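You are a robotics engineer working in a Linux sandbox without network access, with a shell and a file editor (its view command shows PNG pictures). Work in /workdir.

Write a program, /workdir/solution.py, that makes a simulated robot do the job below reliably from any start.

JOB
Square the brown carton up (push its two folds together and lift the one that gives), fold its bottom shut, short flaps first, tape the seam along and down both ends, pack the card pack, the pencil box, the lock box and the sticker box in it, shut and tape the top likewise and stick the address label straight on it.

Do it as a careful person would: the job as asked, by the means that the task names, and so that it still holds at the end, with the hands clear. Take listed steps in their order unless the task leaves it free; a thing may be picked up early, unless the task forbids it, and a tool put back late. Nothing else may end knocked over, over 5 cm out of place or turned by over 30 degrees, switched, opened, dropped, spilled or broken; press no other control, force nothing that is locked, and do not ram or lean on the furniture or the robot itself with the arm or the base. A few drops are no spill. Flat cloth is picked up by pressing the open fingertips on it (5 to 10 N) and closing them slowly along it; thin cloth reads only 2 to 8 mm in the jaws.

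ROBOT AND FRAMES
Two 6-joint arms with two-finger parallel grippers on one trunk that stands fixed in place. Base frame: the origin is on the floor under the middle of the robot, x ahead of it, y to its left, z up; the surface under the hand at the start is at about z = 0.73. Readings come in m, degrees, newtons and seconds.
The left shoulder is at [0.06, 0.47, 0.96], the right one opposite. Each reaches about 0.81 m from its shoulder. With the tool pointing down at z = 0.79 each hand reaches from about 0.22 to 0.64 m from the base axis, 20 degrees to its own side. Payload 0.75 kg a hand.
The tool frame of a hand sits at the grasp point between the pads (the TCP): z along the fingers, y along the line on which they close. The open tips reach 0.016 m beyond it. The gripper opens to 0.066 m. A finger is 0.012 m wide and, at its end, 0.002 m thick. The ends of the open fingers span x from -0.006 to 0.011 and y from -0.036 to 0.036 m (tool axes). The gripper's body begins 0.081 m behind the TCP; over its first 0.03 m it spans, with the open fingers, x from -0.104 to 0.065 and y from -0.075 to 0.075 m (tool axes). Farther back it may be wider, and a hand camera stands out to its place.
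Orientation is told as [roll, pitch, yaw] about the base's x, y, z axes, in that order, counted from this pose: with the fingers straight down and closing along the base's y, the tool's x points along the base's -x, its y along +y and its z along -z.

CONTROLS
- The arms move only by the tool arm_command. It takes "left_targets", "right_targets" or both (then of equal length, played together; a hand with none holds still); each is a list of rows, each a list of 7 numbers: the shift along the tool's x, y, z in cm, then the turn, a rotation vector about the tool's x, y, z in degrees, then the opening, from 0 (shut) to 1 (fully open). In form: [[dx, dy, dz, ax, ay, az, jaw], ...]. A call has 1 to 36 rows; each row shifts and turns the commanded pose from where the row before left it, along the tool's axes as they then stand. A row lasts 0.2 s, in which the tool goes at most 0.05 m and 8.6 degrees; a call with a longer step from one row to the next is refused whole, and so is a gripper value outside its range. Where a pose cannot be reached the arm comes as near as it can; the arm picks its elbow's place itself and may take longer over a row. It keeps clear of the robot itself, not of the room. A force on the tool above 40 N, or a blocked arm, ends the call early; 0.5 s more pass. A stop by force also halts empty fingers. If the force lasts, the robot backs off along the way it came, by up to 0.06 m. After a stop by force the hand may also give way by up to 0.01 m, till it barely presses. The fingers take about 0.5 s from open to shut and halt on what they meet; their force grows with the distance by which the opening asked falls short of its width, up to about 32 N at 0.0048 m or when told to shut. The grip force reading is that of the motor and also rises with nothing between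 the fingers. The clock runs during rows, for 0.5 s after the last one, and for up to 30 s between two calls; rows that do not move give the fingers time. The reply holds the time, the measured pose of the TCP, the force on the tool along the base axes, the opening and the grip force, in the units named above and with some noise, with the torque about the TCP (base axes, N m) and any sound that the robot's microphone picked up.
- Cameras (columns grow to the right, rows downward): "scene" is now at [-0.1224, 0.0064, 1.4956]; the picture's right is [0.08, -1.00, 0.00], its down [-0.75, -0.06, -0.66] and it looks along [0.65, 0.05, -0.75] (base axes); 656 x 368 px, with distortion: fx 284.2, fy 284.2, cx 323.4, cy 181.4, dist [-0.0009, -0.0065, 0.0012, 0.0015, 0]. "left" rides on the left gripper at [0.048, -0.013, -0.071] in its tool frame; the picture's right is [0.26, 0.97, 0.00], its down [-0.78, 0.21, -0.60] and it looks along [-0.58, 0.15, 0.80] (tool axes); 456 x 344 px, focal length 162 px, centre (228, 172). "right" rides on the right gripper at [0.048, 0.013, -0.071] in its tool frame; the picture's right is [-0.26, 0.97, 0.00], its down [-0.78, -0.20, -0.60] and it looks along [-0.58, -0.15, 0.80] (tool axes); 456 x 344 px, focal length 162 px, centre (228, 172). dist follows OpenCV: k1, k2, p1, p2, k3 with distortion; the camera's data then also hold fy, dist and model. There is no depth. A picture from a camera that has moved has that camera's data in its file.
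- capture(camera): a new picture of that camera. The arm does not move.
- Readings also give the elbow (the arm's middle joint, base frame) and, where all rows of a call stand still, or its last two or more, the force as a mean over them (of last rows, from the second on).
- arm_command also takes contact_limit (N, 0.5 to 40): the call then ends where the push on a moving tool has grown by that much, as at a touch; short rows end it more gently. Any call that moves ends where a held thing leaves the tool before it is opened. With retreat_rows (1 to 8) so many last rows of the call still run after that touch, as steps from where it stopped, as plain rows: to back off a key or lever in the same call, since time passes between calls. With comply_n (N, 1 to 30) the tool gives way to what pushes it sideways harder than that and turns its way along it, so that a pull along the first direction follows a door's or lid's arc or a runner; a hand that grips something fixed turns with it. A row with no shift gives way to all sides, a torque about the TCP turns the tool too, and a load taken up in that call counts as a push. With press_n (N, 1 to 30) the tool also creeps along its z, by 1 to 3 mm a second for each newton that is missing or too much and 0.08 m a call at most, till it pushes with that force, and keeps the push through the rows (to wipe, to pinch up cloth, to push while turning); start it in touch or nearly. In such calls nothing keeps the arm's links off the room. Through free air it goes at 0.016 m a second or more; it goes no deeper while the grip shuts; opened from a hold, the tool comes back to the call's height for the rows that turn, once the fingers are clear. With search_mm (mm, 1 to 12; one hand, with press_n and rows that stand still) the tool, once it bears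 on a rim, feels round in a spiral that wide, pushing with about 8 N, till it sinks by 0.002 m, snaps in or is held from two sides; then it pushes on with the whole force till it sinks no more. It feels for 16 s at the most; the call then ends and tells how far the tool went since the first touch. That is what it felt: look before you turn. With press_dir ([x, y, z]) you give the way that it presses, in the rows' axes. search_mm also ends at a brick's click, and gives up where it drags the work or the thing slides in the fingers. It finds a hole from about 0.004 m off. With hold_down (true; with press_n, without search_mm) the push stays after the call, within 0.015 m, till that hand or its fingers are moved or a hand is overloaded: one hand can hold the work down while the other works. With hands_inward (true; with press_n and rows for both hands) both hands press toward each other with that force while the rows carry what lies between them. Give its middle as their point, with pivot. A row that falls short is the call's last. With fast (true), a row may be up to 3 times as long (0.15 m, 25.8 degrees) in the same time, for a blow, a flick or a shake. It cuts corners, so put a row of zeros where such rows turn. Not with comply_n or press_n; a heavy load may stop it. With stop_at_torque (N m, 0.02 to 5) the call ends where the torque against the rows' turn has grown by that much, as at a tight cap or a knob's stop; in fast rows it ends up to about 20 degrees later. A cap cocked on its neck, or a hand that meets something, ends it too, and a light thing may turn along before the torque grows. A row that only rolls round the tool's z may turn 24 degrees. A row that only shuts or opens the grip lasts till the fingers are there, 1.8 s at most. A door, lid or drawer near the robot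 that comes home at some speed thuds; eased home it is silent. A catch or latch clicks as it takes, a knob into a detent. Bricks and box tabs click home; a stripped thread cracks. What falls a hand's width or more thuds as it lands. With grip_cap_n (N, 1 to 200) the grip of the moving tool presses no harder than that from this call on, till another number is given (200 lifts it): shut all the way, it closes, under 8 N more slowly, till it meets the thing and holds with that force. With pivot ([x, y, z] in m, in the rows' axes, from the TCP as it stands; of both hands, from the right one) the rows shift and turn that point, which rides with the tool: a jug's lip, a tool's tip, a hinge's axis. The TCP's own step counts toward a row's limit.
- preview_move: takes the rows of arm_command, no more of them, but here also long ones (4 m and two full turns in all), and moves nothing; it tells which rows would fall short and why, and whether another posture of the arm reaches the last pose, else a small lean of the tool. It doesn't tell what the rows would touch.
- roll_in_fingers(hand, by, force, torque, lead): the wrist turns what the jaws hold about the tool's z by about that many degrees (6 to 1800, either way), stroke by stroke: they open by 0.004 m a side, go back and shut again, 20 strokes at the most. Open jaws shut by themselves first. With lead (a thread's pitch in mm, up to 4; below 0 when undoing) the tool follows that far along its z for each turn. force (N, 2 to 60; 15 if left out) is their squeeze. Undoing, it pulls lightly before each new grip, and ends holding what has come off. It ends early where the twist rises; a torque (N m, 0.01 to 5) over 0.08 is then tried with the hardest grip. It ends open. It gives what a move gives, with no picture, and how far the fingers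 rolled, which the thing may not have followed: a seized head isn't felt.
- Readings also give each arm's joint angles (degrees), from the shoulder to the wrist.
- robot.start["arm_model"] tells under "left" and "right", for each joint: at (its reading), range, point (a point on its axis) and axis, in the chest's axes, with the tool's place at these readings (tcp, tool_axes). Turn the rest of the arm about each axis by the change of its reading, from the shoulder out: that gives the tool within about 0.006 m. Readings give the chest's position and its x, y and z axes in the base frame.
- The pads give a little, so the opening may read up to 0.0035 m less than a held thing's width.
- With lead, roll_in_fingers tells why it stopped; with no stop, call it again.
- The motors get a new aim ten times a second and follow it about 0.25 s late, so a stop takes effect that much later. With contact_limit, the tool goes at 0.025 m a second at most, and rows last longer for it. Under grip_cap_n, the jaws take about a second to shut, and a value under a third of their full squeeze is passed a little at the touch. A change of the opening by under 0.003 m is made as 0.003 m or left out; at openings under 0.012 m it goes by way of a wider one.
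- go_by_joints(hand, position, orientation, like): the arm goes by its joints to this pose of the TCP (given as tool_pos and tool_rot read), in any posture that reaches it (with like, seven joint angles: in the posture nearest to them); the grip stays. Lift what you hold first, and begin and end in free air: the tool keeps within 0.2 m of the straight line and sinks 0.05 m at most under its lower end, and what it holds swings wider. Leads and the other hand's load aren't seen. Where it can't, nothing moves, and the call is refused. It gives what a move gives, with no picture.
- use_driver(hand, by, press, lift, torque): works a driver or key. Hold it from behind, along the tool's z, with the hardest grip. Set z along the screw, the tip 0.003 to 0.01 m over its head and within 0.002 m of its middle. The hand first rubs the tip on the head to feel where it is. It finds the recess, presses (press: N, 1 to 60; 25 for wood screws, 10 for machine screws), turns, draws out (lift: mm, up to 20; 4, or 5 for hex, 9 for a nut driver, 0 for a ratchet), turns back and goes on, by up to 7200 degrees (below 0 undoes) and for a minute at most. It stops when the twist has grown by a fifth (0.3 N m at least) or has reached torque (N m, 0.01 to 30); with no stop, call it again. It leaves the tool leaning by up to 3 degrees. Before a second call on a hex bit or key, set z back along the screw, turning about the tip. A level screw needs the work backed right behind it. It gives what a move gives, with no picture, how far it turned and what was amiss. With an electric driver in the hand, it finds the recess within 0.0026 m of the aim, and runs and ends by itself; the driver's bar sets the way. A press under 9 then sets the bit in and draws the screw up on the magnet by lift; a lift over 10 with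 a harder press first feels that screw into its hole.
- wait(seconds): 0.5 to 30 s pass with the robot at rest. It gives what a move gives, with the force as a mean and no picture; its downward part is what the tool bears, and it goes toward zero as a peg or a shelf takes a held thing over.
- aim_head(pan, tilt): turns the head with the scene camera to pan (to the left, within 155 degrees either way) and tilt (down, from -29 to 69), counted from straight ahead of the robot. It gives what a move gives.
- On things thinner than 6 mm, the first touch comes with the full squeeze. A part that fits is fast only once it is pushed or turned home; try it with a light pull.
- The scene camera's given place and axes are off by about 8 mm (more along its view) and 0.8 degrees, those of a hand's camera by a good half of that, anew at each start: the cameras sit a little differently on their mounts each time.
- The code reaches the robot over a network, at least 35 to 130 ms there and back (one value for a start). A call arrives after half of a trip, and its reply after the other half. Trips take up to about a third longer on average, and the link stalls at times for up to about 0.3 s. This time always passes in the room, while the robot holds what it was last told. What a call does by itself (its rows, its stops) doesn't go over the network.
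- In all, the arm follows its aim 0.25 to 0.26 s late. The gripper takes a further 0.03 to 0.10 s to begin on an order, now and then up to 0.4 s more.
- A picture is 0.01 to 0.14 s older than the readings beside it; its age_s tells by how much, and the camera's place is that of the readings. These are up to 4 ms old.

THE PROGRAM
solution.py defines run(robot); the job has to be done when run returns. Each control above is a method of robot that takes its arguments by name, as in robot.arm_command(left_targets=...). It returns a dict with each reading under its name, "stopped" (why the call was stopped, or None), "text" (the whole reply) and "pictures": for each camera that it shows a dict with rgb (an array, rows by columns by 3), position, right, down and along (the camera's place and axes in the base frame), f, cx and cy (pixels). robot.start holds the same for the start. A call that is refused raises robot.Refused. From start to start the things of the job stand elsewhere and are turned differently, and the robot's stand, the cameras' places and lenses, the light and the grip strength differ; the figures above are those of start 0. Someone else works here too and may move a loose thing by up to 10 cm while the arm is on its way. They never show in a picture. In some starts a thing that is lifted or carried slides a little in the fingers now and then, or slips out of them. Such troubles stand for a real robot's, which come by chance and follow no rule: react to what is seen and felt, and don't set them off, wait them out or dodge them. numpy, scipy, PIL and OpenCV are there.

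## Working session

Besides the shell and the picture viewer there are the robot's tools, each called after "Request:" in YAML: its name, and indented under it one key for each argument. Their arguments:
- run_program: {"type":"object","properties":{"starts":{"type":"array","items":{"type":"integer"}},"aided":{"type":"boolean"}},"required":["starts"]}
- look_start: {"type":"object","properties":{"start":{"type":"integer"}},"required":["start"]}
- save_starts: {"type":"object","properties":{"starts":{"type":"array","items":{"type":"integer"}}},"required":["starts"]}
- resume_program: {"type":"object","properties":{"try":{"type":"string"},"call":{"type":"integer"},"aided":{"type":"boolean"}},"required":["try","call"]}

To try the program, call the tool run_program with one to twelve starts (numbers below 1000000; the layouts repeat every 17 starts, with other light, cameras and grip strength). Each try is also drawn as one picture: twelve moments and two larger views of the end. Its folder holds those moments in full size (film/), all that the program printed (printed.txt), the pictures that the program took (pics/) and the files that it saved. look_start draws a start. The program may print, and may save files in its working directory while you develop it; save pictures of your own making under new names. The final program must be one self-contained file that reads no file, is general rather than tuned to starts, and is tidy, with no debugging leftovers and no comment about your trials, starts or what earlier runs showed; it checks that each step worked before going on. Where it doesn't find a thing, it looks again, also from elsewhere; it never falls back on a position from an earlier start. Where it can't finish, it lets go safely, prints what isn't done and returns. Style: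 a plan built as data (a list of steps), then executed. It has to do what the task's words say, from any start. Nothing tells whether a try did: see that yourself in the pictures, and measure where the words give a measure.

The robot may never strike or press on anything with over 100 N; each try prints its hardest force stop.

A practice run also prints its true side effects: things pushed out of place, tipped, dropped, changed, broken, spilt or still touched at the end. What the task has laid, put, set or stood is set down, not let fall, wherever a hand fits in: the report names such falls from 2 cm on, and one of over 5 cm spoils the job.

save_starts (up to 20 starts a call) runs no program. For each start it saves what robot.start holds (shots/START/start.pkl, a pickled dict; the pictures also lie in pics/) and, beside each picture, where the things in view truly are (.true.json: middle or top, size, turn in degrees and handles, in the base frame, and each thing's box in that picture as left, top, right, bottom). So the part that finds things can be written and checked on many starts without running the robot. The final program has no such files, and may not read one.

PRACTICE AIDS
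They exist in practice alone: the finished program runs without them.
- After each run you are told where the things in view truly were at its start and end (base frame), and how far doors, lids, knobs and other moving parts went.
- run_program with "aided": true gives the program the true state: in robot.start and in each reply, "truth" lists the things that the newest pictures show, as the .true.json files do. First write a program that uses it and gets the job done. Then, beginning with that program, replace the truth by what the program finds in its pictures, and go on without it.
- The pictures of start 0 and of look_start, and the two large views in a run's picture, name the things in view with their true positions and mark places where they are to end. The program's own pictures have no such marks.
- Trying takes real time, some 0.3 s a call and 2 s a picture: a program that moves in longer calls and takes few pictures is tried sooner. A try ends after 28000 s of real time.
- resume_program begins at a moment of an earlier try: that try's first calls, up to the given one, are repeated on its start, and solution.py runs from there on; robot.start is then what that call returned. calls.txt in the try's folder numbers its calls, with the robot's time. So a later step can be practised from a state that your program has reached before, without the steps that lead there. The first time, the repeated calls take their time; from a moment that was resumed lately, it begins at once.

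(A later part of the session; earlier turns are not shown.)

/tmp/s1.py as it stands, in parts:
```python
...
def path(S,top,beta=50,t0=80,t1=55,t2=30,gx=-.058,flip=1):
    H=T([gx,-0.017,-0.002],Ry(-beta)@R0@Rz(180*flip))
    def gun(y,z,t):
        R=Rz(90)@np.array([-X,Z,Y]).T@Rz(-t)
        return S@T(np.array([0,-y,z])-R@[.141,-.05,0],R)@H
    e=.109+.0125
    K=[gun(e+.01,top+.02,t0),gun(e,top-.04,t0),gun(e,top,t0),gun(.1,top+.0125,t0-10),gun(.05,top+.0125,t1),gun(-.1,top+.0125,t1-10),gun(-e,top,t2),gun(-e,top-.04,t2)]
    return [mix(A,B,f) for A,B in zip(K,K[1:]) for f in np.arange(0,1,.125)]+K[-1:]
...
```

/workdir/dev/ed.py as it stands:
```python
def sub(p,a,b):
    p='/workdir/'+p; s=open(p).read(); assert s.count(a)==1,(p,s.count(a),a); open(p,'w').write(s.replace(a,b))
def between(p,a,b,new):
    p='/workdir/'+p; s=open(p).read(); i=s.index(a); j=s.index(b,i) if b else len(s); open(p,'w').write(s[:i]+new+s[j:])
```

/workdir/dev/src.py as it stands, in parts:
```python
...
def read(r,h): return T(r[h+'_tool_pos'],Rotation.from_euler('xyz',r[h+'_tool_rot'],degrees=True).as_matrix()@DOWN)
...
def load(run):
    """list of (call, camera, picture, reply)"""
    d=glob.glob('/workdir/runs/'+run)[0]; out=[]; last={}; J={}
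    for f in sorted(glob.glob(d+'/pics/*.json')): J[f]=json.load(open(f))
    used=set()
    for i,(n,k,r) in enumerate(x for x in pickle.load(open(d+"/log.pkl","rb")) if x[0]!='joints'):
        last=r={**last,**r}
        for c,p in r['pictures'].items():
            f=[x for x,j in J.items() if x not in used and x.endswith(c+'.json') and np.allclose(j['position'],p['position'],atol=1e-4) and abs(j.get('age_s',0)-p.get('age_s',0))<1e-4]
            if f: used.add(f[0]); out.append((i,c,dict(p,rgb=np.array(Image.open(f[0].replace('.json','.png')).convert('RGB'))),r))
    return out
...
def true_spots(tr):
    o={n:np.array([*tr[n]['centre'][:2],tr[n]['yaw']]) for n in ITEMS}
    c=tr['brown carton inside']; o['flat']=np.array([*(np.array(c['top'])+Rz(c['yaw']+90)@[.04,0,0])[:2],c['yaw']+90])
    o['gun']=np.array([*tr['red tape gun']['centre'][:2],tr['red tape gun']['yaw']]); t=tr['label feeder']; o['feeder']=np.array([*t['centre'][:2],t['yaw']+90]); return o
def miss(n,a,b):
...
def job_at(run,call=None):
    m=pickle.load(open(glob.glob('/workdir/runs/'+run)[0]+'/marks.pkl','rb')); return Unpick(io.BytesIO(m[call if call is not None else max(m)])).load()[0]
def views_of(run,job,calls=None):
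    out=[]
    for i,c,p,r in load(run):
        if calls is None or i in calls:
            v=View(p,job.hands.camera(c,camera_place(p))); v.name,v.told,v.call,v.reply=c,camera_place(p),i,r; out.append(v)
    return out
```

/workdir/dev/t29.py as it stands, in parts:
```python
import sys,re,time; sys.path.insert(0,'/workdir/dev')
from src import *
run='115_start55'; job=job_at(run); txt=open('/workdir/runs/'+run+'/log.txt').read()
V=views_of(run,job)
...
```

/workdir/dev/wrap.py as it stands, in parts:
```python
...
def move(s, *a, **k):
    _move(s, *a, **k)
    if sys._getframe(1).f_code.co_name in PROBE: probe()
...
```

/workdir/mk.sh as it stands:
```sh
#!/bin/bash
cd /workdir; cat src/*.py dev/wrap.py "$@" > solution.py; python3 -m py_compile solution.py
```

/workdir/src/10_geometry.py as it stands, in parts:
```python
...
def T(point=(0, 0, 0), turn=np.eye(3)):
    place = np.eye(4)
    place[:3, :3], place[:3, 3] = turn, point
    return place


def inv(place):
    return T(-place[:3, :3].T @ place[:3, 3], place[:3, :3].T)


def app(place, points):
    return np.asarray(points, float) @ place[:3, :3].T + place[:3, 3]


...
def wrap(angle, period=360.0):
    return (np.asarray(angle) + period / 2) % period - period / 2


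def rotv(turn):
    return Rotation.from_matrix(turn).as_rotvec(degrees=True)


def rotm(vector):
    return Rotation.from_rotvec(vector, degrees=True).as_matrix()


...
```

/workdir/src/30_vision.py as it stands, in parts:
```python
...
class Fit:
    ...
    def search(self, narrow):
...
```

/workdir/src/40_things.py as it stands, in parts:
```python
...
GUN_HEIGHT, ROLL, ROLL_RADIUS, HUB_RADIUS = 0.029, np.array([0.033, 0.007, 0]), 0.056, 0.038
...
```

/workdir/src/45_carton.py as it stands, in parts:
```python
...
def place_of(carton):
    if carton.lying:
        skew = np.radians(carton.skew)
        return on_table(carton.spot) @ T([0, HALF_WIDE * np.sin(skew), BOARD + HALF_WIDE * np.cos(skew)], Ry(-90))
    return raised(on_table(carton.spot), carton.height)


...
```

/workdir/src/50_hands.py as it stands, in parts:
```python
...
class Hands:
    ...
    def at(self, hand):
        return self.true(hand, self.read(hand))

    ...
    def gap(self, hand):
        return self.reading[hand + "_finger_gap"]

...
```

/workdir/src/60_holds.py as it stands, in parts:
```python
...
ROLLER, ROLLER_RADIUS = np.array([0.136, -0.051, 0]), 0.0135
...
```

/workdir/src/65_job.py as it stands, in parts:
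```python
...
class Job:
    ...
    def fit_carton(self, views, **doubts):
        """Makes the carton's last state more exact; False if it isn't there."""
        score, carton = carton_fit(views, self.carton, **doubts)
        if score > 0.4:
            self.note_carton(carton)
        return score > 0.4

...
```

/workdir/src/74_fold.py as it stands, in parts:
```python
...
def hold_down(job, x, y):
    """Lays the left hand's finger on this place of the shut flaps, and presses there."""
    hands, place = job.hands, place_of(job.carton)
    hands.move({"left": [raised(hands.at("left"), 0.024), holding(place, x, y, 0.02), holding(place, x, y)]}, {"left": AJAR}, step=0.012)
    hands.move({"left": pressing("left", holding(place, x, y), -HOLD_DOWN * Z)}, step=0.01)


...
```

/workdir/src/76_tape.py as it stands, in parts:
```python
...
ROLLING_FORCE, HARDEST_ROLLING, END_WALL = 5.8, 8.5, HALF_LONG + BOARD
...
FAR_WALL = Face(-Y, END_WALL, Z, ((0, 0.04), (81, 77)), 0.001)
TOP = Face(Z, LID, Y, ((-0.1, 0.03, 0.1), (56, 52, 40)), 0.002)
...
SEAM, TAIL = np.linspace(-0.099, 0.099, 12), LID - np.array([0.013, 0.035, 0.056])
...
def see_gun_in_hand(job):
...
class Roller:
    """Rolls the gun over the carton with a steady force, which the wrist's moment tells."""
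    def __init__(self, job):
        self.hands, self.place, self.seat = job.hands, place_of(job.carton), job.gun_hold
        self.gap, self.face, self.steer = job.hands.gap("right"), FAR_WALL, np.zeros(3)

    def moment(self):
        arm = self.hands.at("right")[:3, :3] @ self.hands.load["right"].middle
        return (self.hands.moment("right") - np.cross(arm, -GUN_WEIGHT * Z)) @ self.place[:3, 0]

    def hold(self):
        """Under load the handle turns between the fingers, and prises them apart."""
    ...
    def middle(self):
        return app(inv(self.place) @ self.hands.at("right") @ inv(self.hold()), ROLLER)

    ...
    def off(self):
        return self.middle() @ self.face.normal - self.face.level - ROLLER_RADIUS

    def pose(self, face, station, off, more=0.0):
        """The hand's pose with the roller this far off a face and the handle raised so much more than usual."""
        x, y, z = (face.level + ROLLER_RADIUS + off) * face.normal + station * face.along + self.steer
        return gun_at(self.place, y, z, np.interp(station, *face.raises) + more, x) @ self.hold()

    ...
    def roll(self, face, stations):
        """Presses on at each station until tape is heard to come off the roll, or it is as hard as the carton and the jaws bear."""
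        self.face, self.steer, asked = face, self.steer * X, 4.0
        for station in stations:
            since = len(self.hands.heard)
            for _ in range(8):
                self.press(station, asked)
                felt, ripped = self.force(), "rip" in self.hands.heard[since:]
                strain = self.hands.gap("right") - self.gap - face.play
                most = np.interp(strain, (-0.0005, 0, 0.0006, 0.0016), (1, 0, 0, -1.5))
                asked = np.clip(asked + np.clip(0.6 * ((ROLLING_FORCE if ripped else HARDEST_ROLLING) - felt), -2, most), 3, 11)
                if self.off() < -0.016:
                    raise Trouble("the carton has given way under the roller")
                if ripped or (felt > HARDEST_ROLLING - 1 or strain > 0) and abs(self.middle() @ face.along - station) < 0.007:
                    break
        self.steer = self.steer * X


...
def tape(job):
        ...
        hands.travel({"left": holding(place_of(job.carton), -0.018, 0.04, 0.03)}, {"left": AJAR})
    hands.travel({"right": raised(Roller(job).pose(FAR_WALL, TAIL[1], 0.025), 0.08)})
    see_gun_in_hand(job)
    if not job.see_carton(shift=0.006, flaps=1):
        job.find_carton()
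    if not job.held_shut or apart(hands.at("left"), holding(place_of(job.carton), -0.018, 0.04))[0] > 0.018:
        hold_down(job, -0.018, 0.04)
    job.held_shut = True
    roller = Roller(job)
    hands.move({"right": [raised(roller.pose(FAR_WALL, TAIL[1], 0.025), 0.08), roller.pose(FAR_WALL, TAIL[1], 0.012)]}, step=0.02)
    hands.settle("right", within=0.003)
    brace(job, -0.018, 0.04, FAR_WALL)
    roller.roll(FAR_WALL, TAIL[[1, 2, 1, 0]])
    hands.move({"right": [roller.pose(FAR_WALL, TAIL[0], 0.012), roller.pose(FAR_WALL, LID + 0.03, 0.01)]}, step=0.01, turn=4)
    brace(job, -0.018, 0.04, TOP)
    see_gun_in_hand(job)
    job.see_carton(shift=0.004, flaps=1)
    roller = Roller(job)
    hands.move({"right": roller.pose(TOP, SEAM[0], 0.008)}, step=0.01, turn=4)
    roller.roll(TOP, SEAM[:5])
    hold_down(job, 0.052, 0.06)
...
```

```bash
cd /workdir && cat > dev/t30.py <<'EOF'
import sys,re,time; sys.path.insert(0,'/workdir/dev')
from src import *
from scipy.optimize import least_squares
def true_gun(g,guess):
    d = np.subtract(g['handles'][0], g['centre'])
    def res(v):
        R = rotm(v) @ guess
        return np.r_[(R @ [-.0937, -.017, 0] - d) * 1000, wrap(np.degrees(np.arctan2(R[1, 0], R[0, 0])) - g['yaw']) * np.hypot(R[0, 0], R[1, 0]) * 2, (np.degrees(np.arccos(R[2, 2])) - g['tilt']) * 2, v * .05]
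    return T(g['centre'], rotm(least_squares(res, np.zeros(3)).x) @ guess)
f0=lambda v:','.join(f'{x:.0f}' for x in v)
for d in sorted(glob.glob('/workdir/runs/'+sys.argv[1])):
    run=os.path.basename(d); txt=open(d+'/log.txt').read(); m=re.search(r'== (\d+) \[9\]',txt)
    if not m: continue
    job=job_at(run,int(m[1])); h=job.hands; V=[v for v in views_of(run,job,range(int(m[1]),int(m[1])+32))]
    out=[]
    for k,v in enumerate(V[:-2]):
        if v.name!='right' or V[k+1].name!='scene': continue
        h.reading=v.reply; s=V[k+1]; tr={t['name']:t for t in s.reply['truth']}
        seq=iter([v,s]); h.view=lambda n:next(seq)
        try: see_gun_in_hand(job)
        except Trouble: out.append('trouble'); continue
        job.fit_carton([V[k+2]],shift=.006,flaps=1); P=place_of(job.carton)
        G=h.at('right')@inv(job.gun_hold); Gt=true_gun(tr['red tape gun'],G[:3,:3]); c=tr.get('brown carton inside')
        ce=app(inv(P),[*c['top'][:2],P[2,3]])[:2]*1000 if c else [np.nan]*2
        e=lambda G,p:f0(P[:3,:3].T@(app(G,p)-app(Gt,p))*1000)
        out.append(f"roll {e(G,ROLL)} roller {e(G,ROLLER)} rot {f0(rotv(Gt[:3,:3].T@G[:3,:3]))} carton {f0(-np.array(ce))} pos {f0(job.gun_hold[:3,3]*1000)}")
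    print(run[-2:],' | '.join(out))
EOF
python3 dev/t30.py '121_*'
```

```text
52 roll 1,-7,-8 roller -0,-11,-10 rot -0,-1,2 carton -0,0 pos -50,-19,1 | roll 0,-6,-8 roller -2,-9,-9 rot -1,-1,1 carton -1,-2 pos -51,-20,1
53 roll 5,-6,-8 roller 2,-9,-9 rot -2,-1,1 carton 1,-2 pos -54,-19,-4 | roll 2,-5,-7 roller 0,-6,-8 rot -0,-0,1 carton 1,-2 pos -55,-19,-6
54 roll 4,-12,-8 roller 5,-16,-9 rot -0,0,2 carton 3,-4 pos -51,-19,-8 | roll 4,-12,-9 roller 5,-16,-11 rot -0,1,2 carton 4,-5 pos -54,-20,-8
55 roll 8,-12,-7 roller 8,-16,-8 rot -1,1,2 carton 6,-10 pos -57,-19,-9 | roll 7,-13,-8 roller 7,-16,-10 rot -0,1,2 carton 6,-11 pos -60,-19,-9
57 roll 7,-1,-7 roller 6,-4,-7 rot -0,-1,1 carton 3,1 pos -53,-19,-6 | roll 6,1,-7 roller 4,1,-7 rot -1,-0,0 carton 4,-1 pos -55,-19,-9
59 roll -2,-8,-8 roller 0,-9,-8 rot 1,0,1 carton -1,-7 pos -57,-19,-7 | roll -2,-8,-8 roller -2,-9,-8 rot -1,1,1 carton -1,-7 pos -59,-19,-7
60 roll 4,-7,-7 roller 4,-10,-8 rot -1,0,1 carton 1,-2 pos -60,-19,-6 | roll 3,-8,-10 roller 4,-11,-11 rot 1,0,2 carton 2,-3 pos -64,-20,-5
61 roll 3,-10,-10 roller 3,-12,-11 rot 0,-0,1 carton -0,-4 pos -54,-19,-7 | roll 1,-9,-10 roller 2,-11,-11 rot 1,-0,1 carton 0,-4 pos -56,-19,-8
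62 roll -0,-8,-9 roller 1,-9,-9 rot 0,1,1 carton 0,-6 pos -52,-19,-9 | roll -1,-8,-9 roller -2,-10,-9 rot -0,-0,1 carton 1,-6 pos -55,-19,-8
63 roll -12,-10,-7 roller -11,-15,-9 rot -1,0,2 carton -8,-5 pos -52,-20,-8 | roll -11,-10,-9 roller -12,-12,-10 rot -1,0,1 carton -8,-6 pos -56,-20,-7
65 roll -7,-2,-7 roller -5,-2,-7 rot 2,0,-0 carton -3,-7 pos -50,-18,-7 | roll -7,-1,-6 roller -8,0,-5 rot -1,0,-1 carton -2,-7 pos -50,-18,-9
```

```bash
cd /workdir && cat > /tmp/e.py <<'EOF'
exec(open('/workdir/dev/ed.py').read())
sub('src/76_tape.py','''        self.gap, self.face, self.steer = job.hands.gap("right"), FAR_WALL, np.zeros(3)
''','''        self.gap, self.face, self.steer = job.hands.gap("right"), FAR_WALL, np.zeros(3)
        self.touches = []  # how far off its face the roller has seemed to be while it pressed on

    def allow(self, by):
        """For this arm the carton lies that much farther along the seam than it is seen."""
        self.place = self.place @ T(by * Y)
''')
sub('src/76_tape.py','''                if self.off() < -0.016:
                    raise''','''                self.touches += [self.off()] * bool(felt > 3.5 or ripped)
                if face is TOP and station > 0.07 and felt < 2.5 and self.off() < -0.0075:
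                    self.allow(self.middle()[1] - END_WALL - 0.006)  # it has run over the edge
                    break
                if self.off() < (-0.016 if face is TOP else -0.026):
                    raise''')
sub('src/76_tape.py','''    roller = Roller(job)
    hands.move({"right": roller.pose(TOP, SEAM[0], 0.008)}, step=0.01, turn=4)
    roller.roll(TOP, SEAM[:5])
    hold_down(job, 0.052, 0.06)
''','''    early, roller = np.clip(np.mean(roller.touches[:2] or [0.0]), -0.004, 0.011), Roller(job)
    roller.allow(-early - 0.001)
    hands.move({"right": roller.pose(TOP, SEAM[0], 0.008)}, step=0.01, turn=4)
    roller.roll(TOP, SEAM[:5])
    hold_down(job, 0.052, 0.06)
    roller.allow(0.002)
''')
EOF
python3 /tmp/e.py; echo; sed -n '/^== .*take the label/,/^== .*\[25\]XX/p' runs/121_start55/log.txt | cut -c1-150 | head -24; sed -n '/^== .*long flaps/,$p' runs/121_start58/log.txt | cut -c1-190 | head -32
```

```text
== 470 [25] take the label
#471 845s take_label:travel l 343,360,991 e -3,-0,-3 F 2,-0,-0 g 8.5 | r 342,-358,995 e -5,3,1 F 5,2,1 g 0.0 | 
#473 850s take_label:travel l 467,156,846 e -3,-1,-7 F -1,2,2 g 19.5 | 
   label fit 0.81 12 0.84 [-0.016  0.002  0.002 -0.    -0.092 -0.728]
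#475 851s take_label:move l 479,149,811 e -1,-3,-3 F -2,1,3 g 19.5 | 
#476 852s take_label:settle l 480,152,809 e 1,0,-5 F 2,-3,-4 g 19.5 | 
#477 853s take_label:settle l 481,154,813 e 1,2,-1 F 4,-2,-5 g 19.5 | 
#478 855s take_label:move l 510,153,818 e 2,1,4 F -4,2,3 g 19.5 | 
#479 856s take_label:grip l 510,153,817 e 2,1,3 F -4,1,3 g 0.0 | 
#480 861s take_label:move l 544,136,883 e 2,5,-1 F -1,1,-3 g 0.0 | 
   LABEL {'centre': [0.53, 0.11, 0.806], 'yaw': -90.0, 'tilt': 0}
   TRUE  BTF=90 FTF=90 LTF=90 LW=87 RTF=90 at 357,-107,777 yaw 55
   OWN at 364,-105,55 skew 0 flaps 90,90,90,90
== 481 [26] stick the label on
#482 864s stick_label:travel l 387,-40,906 e -2,-1,-0 F 0,1,-2 g 0.0 | r 327,-154,952 e -2,5,-1 F -4,-3,-0 g 65.8 | 
   label fit 0.72 7 0.06 [  0.011   0.011   0.002  -7.349 -10.056   0.999]
Trouble in the step 'stick the label on': the label is not in the hand
   TRUE at trouble BTF=90 FTF=90 LTF=90 LW=87 RTF=90 at 357,-107,777 yaw 55
#486 866s come_clear:move l 389,-41,908 e 2,-1,2 F 3,-2,0 g 26.0 | r 325,-150,951 e -1,4,-1 F -3,-3,-1 g 65.8 | 
#487 868s come_clear:move l 389,-24,954 e 0,-0,-9 F 5,-5,-2 g 26.0 | r 320,-162,1006 e -1,3,-2 F 0,2,-4 g 65.8 | 
#488 870s come_clear:travel l 345,360,992 e -2,-0,-1 F 4,-1,0 g 26.0 | 
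#489 873s come_clear:travel r 346,-357,994 e -1,3,1 F 5,1,-0 g 65.8 | 
   TRUE recovered BTF=90 FTF=90 LTF=90 LW=87 RTF=90 at 357,-107,777 yaw 55
   OWN at 361,-107,56 skew 1 flaps 90,90,90,90 0.049 False
== 142 [7] fold the bottom's long flaps
#143 273s trap_short_flaps:move l 315,-76,886 e 0,-0,3 F 3,-8,0 g 0.0 | r 407,-95,1006 e 0,2,-2 F 6,6,1 g 37.5 | 
#144 274s trap_short_flaps:grip r 408,-96,1006 e 1,1,-1 F 0,1,1 g 66.0 | 
#145 279s trap_short_flaps:move r 389,-89,883 e 2,1,3 F 3,1,5 g 66.0 | 
#146 281s trap_short_flaps:move l 276,-48,985 e -1,2,-5 F 2,-6,-0 g 0.0 | 
#147 284s pinch_flaps:travel l 324,15,1011 e -0,1,-1 F -3,6,-2 g 45.9 | 
#148 286s pinch_flaps:move l 337,4,961 e -0,1,-1 F 0,-0,3 g 45.9 | 
#149 288s pinch_flaps:grip l 338,5,959 e -0,2,-2 F -1,2,4 g 2.7 | 
#150 290s swing_flaps:swing_flaps l 313,-30,946 e 1,4,-1 F -3,12,0 g 3.0 | 
#151 292s trap_short_flaps:grip r 387,-91,879 e 0,-1,-1 F -0,-1,2 g 20.1 | 
#152 296s trap_short_flaps:move r 400,-150,1026 e 1,1,-3 F -0,-0,-4 g 20.1 | 
#153 299s pinch_flaps:travel r 385,-220,1024 e 2,1,-1 F 1,0,2 g 46.2 | 
#154 301s pinch_flaps:move r 387,-220,938 e 2,0,-1 F 1,-0,1 g 46.2 | 
#155 303s pinch_flaps:grip r 386,-221,936 e 2,-1,-3 F 2,-0,4 g 2.4 | 
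#156 304s swing_flaps:swing_flaps r 379,-229,932 e 5,3,6 F 5,4,4 g 2.7 | 
#157 306s swing_flaps:swing_flaps l 309,-40,938 e 5,-4,21 F 1,4,11 g 2.4 | r 379,-229,931 e 5,2,6 F 5,4,5 g 2.7 | 
#158 309s swing_flaps:swing_flaps l 315,-37,947 e 14,7,19 F 2,6,14 g 42.0 | r 379,-233,931 e 4,-4,3 F -1,-4,3 g 3.3 | 
   STOP stopped in row 8 (left hand): the force on the tool passed its limit at 44 N (the readings are from after the 
#159 312s swing_flaps:swing_flaps l 315,-41,953 e 0,0,0 F -2,4,4 g 42.0 | r 379,-244,929 e 0,0,0 F 0,1,4 g 3.0 | 
Trouble in the step 'fold the bottom's long flaps': a flap has jammed
   TRUE at trouble BBF=30 FBF=-7 FTF=16 LBF=80 LW=87 RBF=89 at 354,-132,850 yaw 58
#161 313s come_clear:move l 316,-41,953 e 0,-0,0 F 0,1,2 g 41.4 | r 379,-244,929 e -1,0,-0 F -0,0,0 g 26.1 | 
#162 315s come_clear:move l 320,-23,1002 e -1,-1,-6 F -0,0,-3 g 40.5 | r 374,-251,986 e 0,0,-2 F -0,-0,-3 g 26.1 | 
#163 318s come_clear:travel l 348,361,998 e 1,0,5 F 5,-2,1 g 40.5 | 
#165 321s come_clear:travel r 346,-360,993 e -1,1,-1 F 5,2,2 g 26.1 | 
   TRUE recovered BBF=25 FTF=5 LBF=78 LW=87 RBF=88 at 353,-134,851 yaw 59
   OWN at 357,-134,58 skew 0 flaps 23,75,-2,54 0.122 False
== 170 [6] fold the bottom's short flaps
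#171 340s straddle_short_flaps:travel l 267,-81,1019 e -5,-2,1 F -3,5,-2 g 66.0 | r 440,-185,1018 e -1,2,-0 F -7,-4,-2 g 66.0 | 
#172 342s straddle_short_flaps:move l 280,-86,966 e 0,0,2 F -5,11,-2 g 66.0 | r 435,-183,961 e 0,0,-3 F 4,1,2 g 66.0 | 
#173 343s swing_flaps:swing_flaps l 309,-92,951 e 2,1,-8 F 5,-14,2 g 33.0 | r 408,-165,958 e -1,-1,-2 F -1,-1,2 g 33.3 | 
#174 348s swing_flaps:swing_flaps l 315,-106,902 e 4,-1,6 F 2,-7,4 g 35.1 | r 400,-164,905 e -1,2,2 F -7,-4,2 g 36.0 | 
```

```bash
cd /workdir && wc -l src/*.py && ls dev | head -80 && cat go.sh rs.sh && cat dev/b2.py
```

```text
   144 src/10_geometry.py
    90 src/20_arm.py
   249 src/30_vision.py
   269 src/40_things.py
    55 src/45_carton.py
   312 src/50_hands.py
    49 src/55_survey.py
    96 src/60_holds.py
    70 src/62_sketches.py
   155 src/65_job.py
   204 src/70_boxes.py
   147 src/72_erect.py
   145 src/74_fold.py
   212 src/76_tape.py
    96 src/77_turn.py
   116 src/80_label.py
    90 src/90_plan.py
  2499 total
an_cam.py
an_fric.py
an_kp.py
an_kp2.py
an_reach.py
an_sag.py
an_sag2.py
an_set.py
an_tab.py
b1.py
b2.py
b3.py
b9.py
base.py
calls.py
dbg.py
dump.py
e1.py
e10.py
e11.py
e12.py
e13.py
e14.py
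e15.py
e16.py
e17.py
e18.py
e19.py
e2.py
e20.py
e21.py
e22.py
e23.py
e24.py
e25.py
e26.py
e27.py
e28.py
e29.py
e3.py
e30.py
e31.py
e32.py
e33.py
e34.py
e35.py
e36.py
e37.py
e38.py
e39.py
e39b.py
e4.py
e40.py
e41.py
e42.py
e5.py
e6.py
e7.py
e8.py
e9.py
ed.py
fake.py
fakerun.py
g.py
g1.py
g2.py
kin.py
layouts.pkl
layouts.py
lib0.py
lib1.py
mklay.py
mot.py
pics.py
plan0.py
plan1.py
plan2.py
plan3.py
src.py
t.py
#!/bin/bash
cd /workdir; echo "$1" > /tmp/opt.py; ./mk.sh /tmp/opt.py
#!/bin/bash
# rs.sh "RUN:CALL RUN:CALL ..." [python lines] : build solution.py with the jobs of those step marks; prints the calls to resume from
cd /workdir; echo "$2" > /tmp/opt.py; ./mk.sh /tmp/opt.py
python3 - <<PY
import pickle,base64,glob,io,sys
import solution as S
out=[]
for e in "$1".split():
    run,n=e.split(':'); n=int(n); d=glob.glob('runs/'+run)[0]; M=pickle.load(open(d+'/marks.pkl','rb'))
    job=S.Unpick(io.BytesIO(M[n])).load()[0]; first=min(M)
    L=[i for i in pickle.load(open(d+'/log.pkl','rb')) if i[0] not in('joints','start')]
    t=[r['t'] for _,_,r in L[:n-first] if 't' in r]; t=t[-1] if t else job.hands.reading['t']
    print(d,n,'t',t); out.append((t,base64.b64encode(M[n]).decode(),[list(r['pictures']['scene']['position']) for _,_,r in L if 'scene' in r['pictures']][-1]))
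open('solution.py','a').write('\nINIT=%r\n'%out)
PY
_press=Roller.press
def press(s,station,force):
    out=sys.stdout; sys.stdout=io.StringIO(); n=len(s.hands.heard)
    try: _press(s,station,force)
    finally: txt=sys.stdout.getvalue(); sys.stdout=out
    tr=''; heard=s.hands.heard[n:].strip()
    if TRUTH==True or TRUTH=='rip' and (heard or s.force()>HARDEST_ROLLING-1):
        LOG.capture(camera='scene')
        if 'red tape gun' in LOG.fresh: tr=gun_state(JOB[0]).split(' H')[0]+' c '+f0(spot_of(true_place(JOB[0]))*[1000,1000,1])
    print(f"#{LOG.n} {'FTN'[int(s.face.normal[1])+1]}{station*1000:.0f} ask {force:.1f} f {s.force():.1f} g {s.hands.gap('right')*1000:.1f} est {f0(s.middle()*1000)} {tr} {heard}", *[l for l in txt.split('\n') if 'STOP' in l or 'SHORT' in l])
Roller.press=press; TRUTH='rip'
```

```bash
cd /workdir && cat src/76_tape.py
```

```text
# ---------------------------------------------------------------- taping

GUN_WEIGHT, GUN_MIDDLE = 4.0, np.array([0.03, -0.01, 0])
ROLLING_FORCE, HARDEST_ROLLING, END_WALL = 5.8, 8.5, HALF_LONG + BOARD
Face = namedtuple("Face", "normal level along raises play")  # raises: the handle's angle along the face; play: how far the jaws may give
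FAR_WALL = Face(-Y, END_WALL, Z, ((0, 0.04), (81, 77)), 0.001)
TOP = Face(Z, LID, Y, ((-0.1, 0.03, 0.1), (56, 52, 40)), 0.002)
NEAR_WALL = Face(Y, END_WALL, Z, ((-0.01, 0.04), (36, 31)), 0.0026)
SEAM, TAIL = np.linspace(-0.099, 0.099, 12), LID - np.array([0.013, 0.035, 0.056])


def hold_gun(job, hold):
    job.gun_hold = hold
    job.hands.load["right"] = Load(GUN_WEIGHT, app(inv(hold), GUN_MIDDLE), app(inv(hold), GUN_POINTS))


def lying_grip(hands, place):
    """The grip on the lying gun that keeps the wrist farthest from its stops."""
    grips = {roll: raised(place, GUN_HEIGHT) @ gun_grip(roll) for roll in (0, 3, -3, 6, -6)}
    spare = lambda grip: min(8, *(hands.spare("right", raised(grip, up)) for up in (0, 0.04, 0.08)))
    return grips[max(grips, key=lambda roll: spare(grips[roll]) - 0.3 * abs(roll))]


def take_gun(job):
    hands = job.hands
    if hands.load["right"].weight:
        return
    for _ in range(5):
        spot = job.spots["gun"] if "gun" in job.spots else job.look_for("gun", "right")
        hands.travel({"right": raised(lying_grip(hands, on_table(spot)), 0.075)}, {"right": 1})
        place = job.sight("right", "gun")
        grip = lying_grip(hands, place)
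        if (apart(hands.aim["right"], raised(grip, 0.075)) > (0.022, 12)).any():
            continue
        hands.move({"right": raised(grip, 0.045)}, step=0.02)
        hands.settle("right")
        hands.move({"right": grip}, step=0.012)
        hands.grip({"right": 0})
        if abs(hands.gap("right") - HANDLE[1][1]) < 0.003:
            hold_gun(job, GUN_HANGING)
            job.gun_home = place if job.gun_home is None else job.gun_home
            job.note("gun", None)
            with suppress(Slipped):
                return hands.move({"right": raised(grip, 0.08)}, step=0.012)
        hands.grip({"right": 1})
        hands.move({"right": raised(grip, 0.075)}, step=0.02)
    raise Trouble("the tape gun would not be gripped")


def put_gun_back(job):
    hands = job.hands
    take_gun(job)
    grip = lying_grip(hands, job.gun_home)
    hands.travel({"right": raised(grip, 0.1)})
    hands.settle("right", within=0.003)
    hands.move({"right": raised(grip, 0.012)}, step=0.012)
    hands.load["right"] = NO_LOAD
    hands.move({"right": pressing("right", grip, -2 * Z)}, step=0.005)
    hands.grip({"right": 1})
    hands.move({"right": raised(grip, 0.075)}, step=0.02)
    job.note("gun", spot_of(job.gun_home))
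    job.sight("right", "gun")


def see_gun_in_hand(job):
    hands = job.hands
    views = [hands.view(name) for name in ("right", "scene")]
    hold = lambda values: nudged(job.gun_hold, values)
    fit = Fit(views, lambda values: roll_shape(hands.at("right") @ inv(hold(values))), np.zeros(6), [0.005, 0.001, 0.005, 1, 8, 1])
    if fit.score < 0.35:
        raise Trouble("the tape gun does not sit in the hand as it should")
    hold_gun(job, hold(fit.values))


class Roller:
    """Rolls the gun over the carton with a steady force, which the wrist's moment tells."""

    def __init__(self, job):
        self.hands, self.place, self.seat = job.hands, place_of(job.carton), job.gun_hold
        self.gap, self.face, self.steer = job.hands.gap("right"), FAR_WALL, np.zeros(3)
        self.touches = []  # how far off its face the roller has seemed to be while it pressed on

    def allow(self, by):
        """For this arm the carton lies that much farther along the seam than it is seen."""
        self.place = self.place @ T(by * Y)

    def moment(self):
        arm = self.hands.at("right")[:3, :3] @ self.hands.load["right"].middle
        return (self.hands.moment("right") - np.cross(arm, -GUN_WEIGHT * Z)) @ self.place[:3, 0]

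    def hold(self):
        """Under load the handle turns between the fingers, and prises them apart."""
        turn = np.interp(self.hands.gap("right") - self.gap, (0, 0.0012, 0.0035, 0.006), (0, 7, 13.5, 19))
        return T(self.seat[:3, 3], rotm(Ry(-24) @ Z * turn * (1 if self.face is NEAR_WALL else -1)) @ self.seat[:3, :3])

    def middle(self):
        return app(inv(self.place) @ self.hands.at("right") @ inv(self.hold()), ROLLER)

    def force(self):
        return self.moment() / np.cross(self.middle() - app(inv(self.place), self.hands.at("right")[:3, 3]), self.face.normal)[0]

    def off(self):
        return self.middle() @ self.face.normal - self.face.level - ROLLER_RADIUS

    def pose(self, face, station, off, more=0.0):
        """The hand's pose with the roller this far off a face and the handle raised so much more than usual."""
        x, y, z = (face.level + ROLLER_RADIUS + off) * face.normal + station * face.along + self.steer
        return gun_at(self.place, y, z, np.interp(station, *face.raises) + more, x) @ self.hold()

    def press(self, station, force):
        face = self.face
        push, roller = -force * self.place[:3, :3] @ face.normal, app(inv(self.hold()), ROLLER)
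        pose = self.pose(face, station, np.clip(self.off(), -0.014, 0.02))
        self.hands.move({"right": pressing("right", pose, push, roller)}, step=0.008, turn=4)
        miss = (station * face.along - self.middle()) * (1 - np.abs(face.normal))
        self.steer = np.clip(self.steer + 0.4 * miss, -0.01, 0.01)

    def roll(self, face, stations):
        """Presses on at each station until tape is heard to come off the roll, or it is as hard as the carton and the jaws bear."""
        self.face, self.steer, asked = face, self.steer * X, 4.0
        for station in stations:
            since = len(self.hands.heard)
            for _ in range(8):
                self.press(station, asked)
                felt, ripped = self.force(), "rip" in self.hands.heard[since:]
                strain = self.hands.gap("right") - self.gap - face.play
                most = np.interp(strain, (-0.0005, 0, 0.0006, 0.0016), (1, 0, 0, -1.5))
                asked = np.clip(asked + np.clip(0.6 * ((ROLLING_FORCE if ripped else HARDEST_ROLLING) - felt), -2, most), 3, 11)
                self.touches += [self.off()] * bool(felt > 3.5 or ripped)
                if face is TOP and station > 0.07 and felt < 2.5 and self.off() < -0.0075:
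                    self.allow(self.middle()[1] - END_WALL - 0.006)  # it has run over the edge
                    break
                if self.off() < (-0.016 if face is TOP else -0.026):
                    raise Trouble("the carton has given way under the roller")
                if ripped or (felt > HARDEST_ROLLING - 1 or strain > 0) and abs(self.middle() @ face.along - station) < 0.007:
                    break
        self.steer = self.steer * X


def brace(job, x, y, face):
    """The left hand holds the carton down, and against the roller's push on this face."""
    place = place_of(job.carton)
    job.hands.move({"left": pressing("left", holding(place, x, y), 2.5 * place[:3, :3] @ face.normal - 16 * Z)}, step=0.01)


def tape(job):
    hands = job.hands
    if not job.held_shut:
        hands.travel({"left": holding(place_of(job.carton), -0.018, 0.04, 0.03)}, {"left": AJAR})
    hands.travel({"right": raised(Roller(job).pose(FAR_WALL, TAIL[1], 0.025), 0.08)})
    see_gun_in_hand(job)
    if not job.see_carton(shift=0.006, flaps=1):
        job.find_carton()
    if not job.held_shut or apart(hands.at("left"), holding(place_of(job.carton), -0.018, 0.04))[0] > 0.018:
        hold_down(job, -0.018, 0.04)
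    job.held_shut = True
    roller = Roller(job)
    hands.move({"right": [raised(roller.pose(FAR_WALL, TAIL[1], 0.025), 0.08), roller.pose(FAR_WALL, TAIL[1], 0.012)]}, step=0.02)
    hands.settle("right", within=0.003)
    brace(job, -0.018, 0.04, FAR_WALL)
    roller.roll(FAR_WALL, TAIL[[1, 2, 1, 0]])
    hands.move({"right": [roller.pose(FAR_WALL, TAIL[0], 0.012), roller.pose(FAR_WALL, LID + 0.03, 0.01)]}, step=0.01, turn=4)
    brace(job, -0.018, 0.04, TOP)
    see_gun_in_hand(job)
    job.see_carton(shift=0.004, flaps=1)
    early, roller = np.clip(np.mean(roller.touches[:2] or [0.0]), -0.004, 0.011), Roller(job)
    roller.allow(-early - 0.001)
    hands.move({"right": roller.pose(TOP, SEAM[0], 0.008)}, step=0.01, turn=4)
    roller.roll(TOP, SEAM[:5])
    hold_down(job, 0.052, 0.06)
    roller.allow(0.002)
    roller.roll(TOP, SEAM[5:])
    hands.move({"right": [roller.pose(TOP, END_WALL, 0.005), roller.pose(NEAR_WALL, LID + 0.016, 0.008), roller.pose(NEAR_WALL, TAIL[0], 0.01)]}, step=0.01, turn=4)
    hold_down(job, 0.0, 0.04)
    brace(job, 0.0, 0.04, NEAR_WALL)
    roller.roll(NEAR_WALL, TAIL)
    hands.move({"right": [roller.pose(NEAR_WALL, TAIL[1], 0.025, 10), roller.pose(NEAR_WALL, LID + 0.08, 0.03, 25)]}, step=0.012)
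    job.held_shut, job.taped, job.maybe = False, True, []
    hands.move({"left": holding(place_of(job.carton), 0.01, 0.04, 0.06)})
    hands.rest("left")


def bare_spots(views, place, face, stations):
    """How many places along a face are seen, and in no picture redder or glossier than the card beside them."""
    middles = face.level * face.normal + np.outer(stations, face.along)
    points = app(place, middles[:, None] + np.outer((-0.046, -0.012, 0.012, 0.046), X))
    seen, taped = np.zeros((2, len(stations)), bool)
    for view in views:
        if unit(app(inv(place), view.place[:3, 3]) - middles.mean(0)) @ face.normal > 0.25:
            pixels = view.pixels(points)
            free = view.sample(view.free, pixels) > 0.9
            shown = free[:, 1:3].all(1) & free[:, ::3].any(1)
            tones, beside = view.sample(view.tones, pixels), free[:, ::3, None] + 1e-6
            lighter, redder, _ = (tones[:, 1:3].mean(1) - (tones[:, ::3] * beside).sum(1) / beside.sum(1)).T
            seen, taped = seen | shown, taped | shown & (redder + lighter.clip(0) > 0.1)
            print("   red", view.name, face.normal, np.where(shown, redder + lighter.clip(0), np.nan).round(2)) if shown.any() else 0
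    return int((seen & ~taped).sum())


def check_tape(job):
    hands, place = job.hands, place_of(job.carton)
    hands.look_at("right", app(place, [0, -END_WALL, TAIL[1]]), -place[:3, 1])
    views = [hands.view(name) for name in ("scene", *SIDE)]
    if not job.fit_carton(views, flaps=0.5):
        raise Trouble("the carton is not where it was")
    tail = LID - np.array([0.012, 0.03, 0.048])
    bare = [bare_spots(views, place_of(job.carton), *strip) for strip in ((FAR_WALL, tail), (TOP, 0.96 * SEAM), (NEAR_WALL, tail))]
    hands.rest("right")
    if any(bare):
        raise Trouble(f"the strip has bare places (far end, seam, near end: {bare})")
```

```bash
cd /workdir && for s in 54 60 63 52; do echo $s; grep -h '^== ' runs/121_start$s/printed.txt | head -14 | tr '\n' ';'; echo; done
```

```text
54

60

63

52
```

```bash
cd /workdir && cat src/90_plan.py src/80_label.py
```

```text
# ---------------------------------------------------------------- the plan

Step = namedtuple("Step", "name action back", defaults=(0,))  # after a trouble the work goes on from so many steps back
PLAN = [
    Step("look over the table", survey),
    Step("choose where to work", choose_spots),
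    Step("make room", make_room),
    Step("bring the flat carton into reach", slide_flat),
    Step("square the carton up", square_up, 1),
    Step("stand it bottom up", stand_up),
    Step("fold the bottom's short flaps", fold_short_flaps),
    Step("fold the bottom's long flaps", fold_long_flaps, 1),
    Step("take the tape gun", take_gun),
    Step("tape the bottom", tape),
    Step("put the gun back", put_gun_back),
    Step("check the bottom's strip", check_tape, 3),
    Step("keep the room free", make_room),
    Step("turn the carton over", turn_over),
    Step("spread its long flaps", spread_flaps),
    *(Step("pack the " + name, partial(pack, name=name)) for name in ITEMS),
    Step("fold the top's short flaps", fold_short_flaps),
    Step("fold the top's long flaps", fold_long_flaps, 1),
    Step("take the tape gun again", take_gun),
    Step("tape the top", tape),
    Step("put the gun away", put_gun_back),
    Step("check the top's strip", check_tape, 3),
    Step("take the label", take_label),
    Step("stick the label on", stick_label, 1),
    Step("rub the label down", rub_label),
]
TRIES = 4


def come_clear(job):
    """A box in a hand goes back to its place. The empty hands draw back, but for a left hand that keeps the flaps shut or has the label."""
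    hands = job.hands
    if job.carried and hands.load[job.carried[0]].weight:
        with suppress(Trouble, hands.robot.Refused):
            put_down(job, *job.carried)
    engaged = {"left": job.held_shut or job.label_yaw is not None, "right": False}
    free = [hand for hand in SIDE if not hands.load[hand].weight and not engaged[hand]]
    busy = [hand for hand in free if apart(hands.at(hand), pose_at(hand, REST[hand]))[0] > 0.03]
    if busy:
        with suppress(Trouble, hands.robot.Refused):
            hands.move({hand: hands.at(hand) for hand in busy}, {hand: max(hands.jaw[hand], 0.4) for hand in busy}, hold=2)
            steep = {hand: abs(hands.at(hand)[2, 2]) for hand in busy}
            hands.move({hand: hands.hovering(hand, backed(hands.at(hand), 0.04 * steep[hand]), 0.07 - 0.05 * steep[hand]) for hand in busy}, step=0.012)
    for hand in busy:
        with suppress(Trouble, hands.robot.Refused):
            hands.rest(hand)


def recover(job):
    come_clear(job)
    if job.carton and not job.held_shut:
        with suppress(Trouble):
            job.find_carton(*job.maybe)


def carry_out(job, at=0):
    """Works through the plan; gives the steps that are not done."""
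    troubles = [0] * len(PLAN)
    while at < len(PLAN):
        try:
            PLAN[at].action(job)
            at += 1
        except Exception as trouble:
            print(f"Trouble in the step '{PLAN[at].name}': {trouble}")
            troubles[at] += 1
            if troubles[at] == TRIES:
                break
            recover(job)
            at -= PLAN[at].back
    return PLAN[at:]


def let_go(job):
    """Leaves the table with empty hands."""
    if job.gun_home is not None and job.hands.load["right"].weight == GUN_WEIGHT:
        with suppress(Trouble, job.hands.robot.Refused):
            put_gun_back(job)
    job.held_shut = False
    come_clear(job)


def run(robot):
    job = Job(robot)
    undone = carry_out(job)
    let_go(job)
    print("Not done: " + "; ".join(step.name for step in undone) if undone else "The job is done.")
# ---------------------------------------------------------------- the label

LABEL_GOAL = T([0.031, 0, LID], Rz(-90))
PEEL = ((0.003, 0, 0.012, 12), (0.009, -0.002, 0.02, 25), (0.017, -0.006, 0.028, 36), (0.025, -0.012, 0.04, 40), (0.03, -0.02, 0.065, 40))


def label_pinch(label, yaw, by=(0, 0, 0), pitch=12, peel=0):
    """The left hand's fingers above and under the label's left front corner, or this far from there."""
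    return label @ tip(np.add([-0.017, 0.026, 0.003], by), Ry(peel) @ Rz(yaw) @ Ry(pitch) @ pointing(X, -Z))


def peeling(label, yaw):
    """The poses in which the hand looks at the label, comes up to it, pinches it, and peels it off its backing."""
    coming = [label_pinch(label, yaw, (-0.053, 0.01, 0.037), 25), label_pinch(label, yaw, (-0.028, 0, 0)), label_pinch(label, yaw)]
    return coming + [label_pinch(label, yaw, by, peel=peel) for *by, peel in PEEL]


def laying(goal, yaw, height):
    return label_pinch(goal, yaw, (0.1 * height, 0, height - 0.003), 30)


def best_yaw(job, label):
    """The way to come at the label that leaves the hand the most room, at the feeder and on the carton."""
    hands, goal = job.hands, place_of(job.carton) @ LABEL_GOAL

    def room(yaw):
        way = [laying(goal, yaw, height) for height in (0.07, 0.035, 0)]
        at_feeder = [hands.clearance("left", peeling(label, yaw + doubt), 0.3, ["feeder"]) for doubt in (-7, 0, 7)]
        return min(0.035, *at_feeder, hands.clearance("left", way, 0, ["carton"]))

    return max(range(-20, -91, -5), key=lambda yaw: room(yaw) - 0.00005 * abs(yaw + 50))


def see_label(views, near, spread):
    """How the label lies in this place's frame, or None if it isn't near; the spread is for its shift and its turn."""
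    place = lambda values: nudged(T(), values)
    white = [view.painted(WHITE) for view in views]
    whiteness = lambda fit: max(view.share(image, [rectangle(near @ place(fit.values), LABEL_SIZE)]) for view, image in zip(views, white))
    fits = [Fit(views, lambda values: label_shape(near @ place(values)), [x, y, 0, 0, 0, 0], spread)
            for x in (0, -0.012, 0.012) for y in (0, -0.01, 0.01)]
    best = max(fits, key=lambda fit: fit.score + whiteness(fit))
    print("   label fit", round(best.score, 2), best.seen, round(whiteness(best), 2), best.values)
    return place(best.values) if best.score > 0.4 and whiteness(best) > 0.35 else None


def take_label(job):
    hands = job.hands
    if job.label_yaw is not None:
        return
    hands.rest()
    feeder = on_table(job.look_for("feeder"))
    label = feeder @ T([-LABEL_AHEAD, 0, LABEL_HEIGHT])
    yaw = best_yaw(job, label)
    hands.travel({"left": peeling(label, yaw)[0]}, {"left": 0.3})
    view = hands.view("left")
    view.uncover(box_points(feeder, FEEDER_SIZE, 1))
    seen = see_label([view], label, (0.008, 0.008, 0.003, 0.3, 0.3, 5))
    if seen is None:
        raise Trouble("the label is not on its feeder")
    _, before, pinch, *peel = peeling(label @ seen, yaw)
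    hands.move({"left": before}, step=0.012)
    hands.settle("left", within=0.0015)
    hands.move({"left": pinch}, step=0.008)
    hands.grip({"left": 0})
    hands.move({"left": peel}, step=0.004, turn=4)
    job.label_yaw = yaw


def stick_label(job):
    """The left hand lays the label on the lid, and lets go once the right hand holds it down."""
    hands, yaw = job.hands, job.label_yaw
    if yaw is None:
        return
    goal = lambda: place_of(job.carton) @ LABEL_GOAL
    dab = lambda x, y, z: goal() @ tip([x, y, z], Rz(110) @ Ry(-25) @ DOWN)
    hands.travel({"left": laying(goal(), yaw, 0.07), "right": shifted(dab(0, 0, 0.11), -0.09 * goal()[:3, 1])}, {"right": 1})
    views = [hands.view(name) for name in ("scene", "right")]
    seen = see_label(views, hands.at("left") @ inv(label_pinch(T(), yaw)), (0.004, 0.004, 0.005, 10, 10, 6))
    if seen is None:
        job.label_yaw = None
        raise Trouble("the label is not in the hand")
    if not job.fit_carton(views, flaps=0.5):
        raise Trouble("the carton is not where it was")
    aim = goal() @ inv(raised(on_table(spot_of(seen)), -TABLE))
    hands.move({"left": laying(aim, yaw, 0.035)}, step=0.012)
    hands.settle("left")
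    hands.move({"left": laying(aim, yaw, 0.005)}, step=0.005)
    hands.move({"right": [dab(0.006, -0.006, 0.04), dab(0.006, -0.006, 0.005), pressing("right", dab(0.006, -0.006, 0), -8 * Z)]}, {"right": 0}, step=0.012)
    hands.grip({"left": 0.15})
    job.label_yaw = None
    hands.move({"left": [backed(laying(aim, yaw, 0.005), 0.015), backed(laying(aim, yaw, 0.007), 0.05)]}, step=0.005)
    hands.rest("left")


def rub_label(job):
    """Presses the label on all over, and sees that it lies straight."""
    hands = job.hands
    hands.move({"right": raised(hands.at("right"), 0.05)}, step=0.015)
    hands.rest()
    for rubbed in (False, True):
        views = [hands.view(name) for name in ("scene", *SIDE)]
        job.fit_carton(views, flaps=0.5)
        goal = place_of(job.carton) @ LABEL_GOAL
        seen = see_label(views, goal, (0.01, 0.01, 0.002, 1, 1, 10))
        if seen is None:
            raise Trouble("the label is not on the carton")
        if not rubbed:
            dab = lambda x, y, z: goal @ tip(app(seen, [x, y, 0]) * [1, 1, 0] + z * Z, Rz(110) @ Ry(-25) @ DOWN)
            hands.travel({"right": dab(0, 0, 0.04)}, {"right": 0})
            for x, y in ((-0.018, -0.026), (-0.018, 0.024), (0.018, 0.024), (0.018, -0.026), (0, 0)):
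                hands.move({"right": [raised(hands.at("right"), 0.016), dab(x, y, 0.012), dab(x, y, 0), pressing("right", dab(x, y, 0), -8 * Z)]}, step=0.01)
            hands.move({"right": dab(0, 0, 0.05)}, step=0.015)
            hands.rest()
    if abs(spot_of(seen)[2]) > 10:
        raise Trouble("the label lies askew")
```

```bash
cd /workdir && ls runs | tail -14; cat lg.sh sh.sh; grep -n '==' runs/121_start54*/printed.txt | head -20
```

```text
120_start63
120_start65
121_start52
121_start53
121_start54
121_start55
121_start57
121_start58
121_start59
121_start60
121_start61
121_start62
121_start63
121_start65
#!/bin/bash
# lg.sh RUNGLOB [grep pattern]
for d in /workdir/runs/$1; do echo "--- $(basename $d)"; grep -E "${2:-.}" $d/log.txt | cut -c1-${3:-170}; done
#!/bin/bash
# sh.sh RUNGLOB FROM [TO] : compact log between two steps
for d in /workdir/runs/$1; do echo "--- $(basename $d)"; sed -n "/^== .*$2/,/^== .*${3:-NEVER}/p" $d/log.txt | sed -E 's/^(#[0-9]+) [0-9]+s [a-z_]+:/\1 /' | tr '\n' '~' | sed 's/~   TRUE//g' | tr '~' '\n' | cut -c1-${4:-175}; done
```

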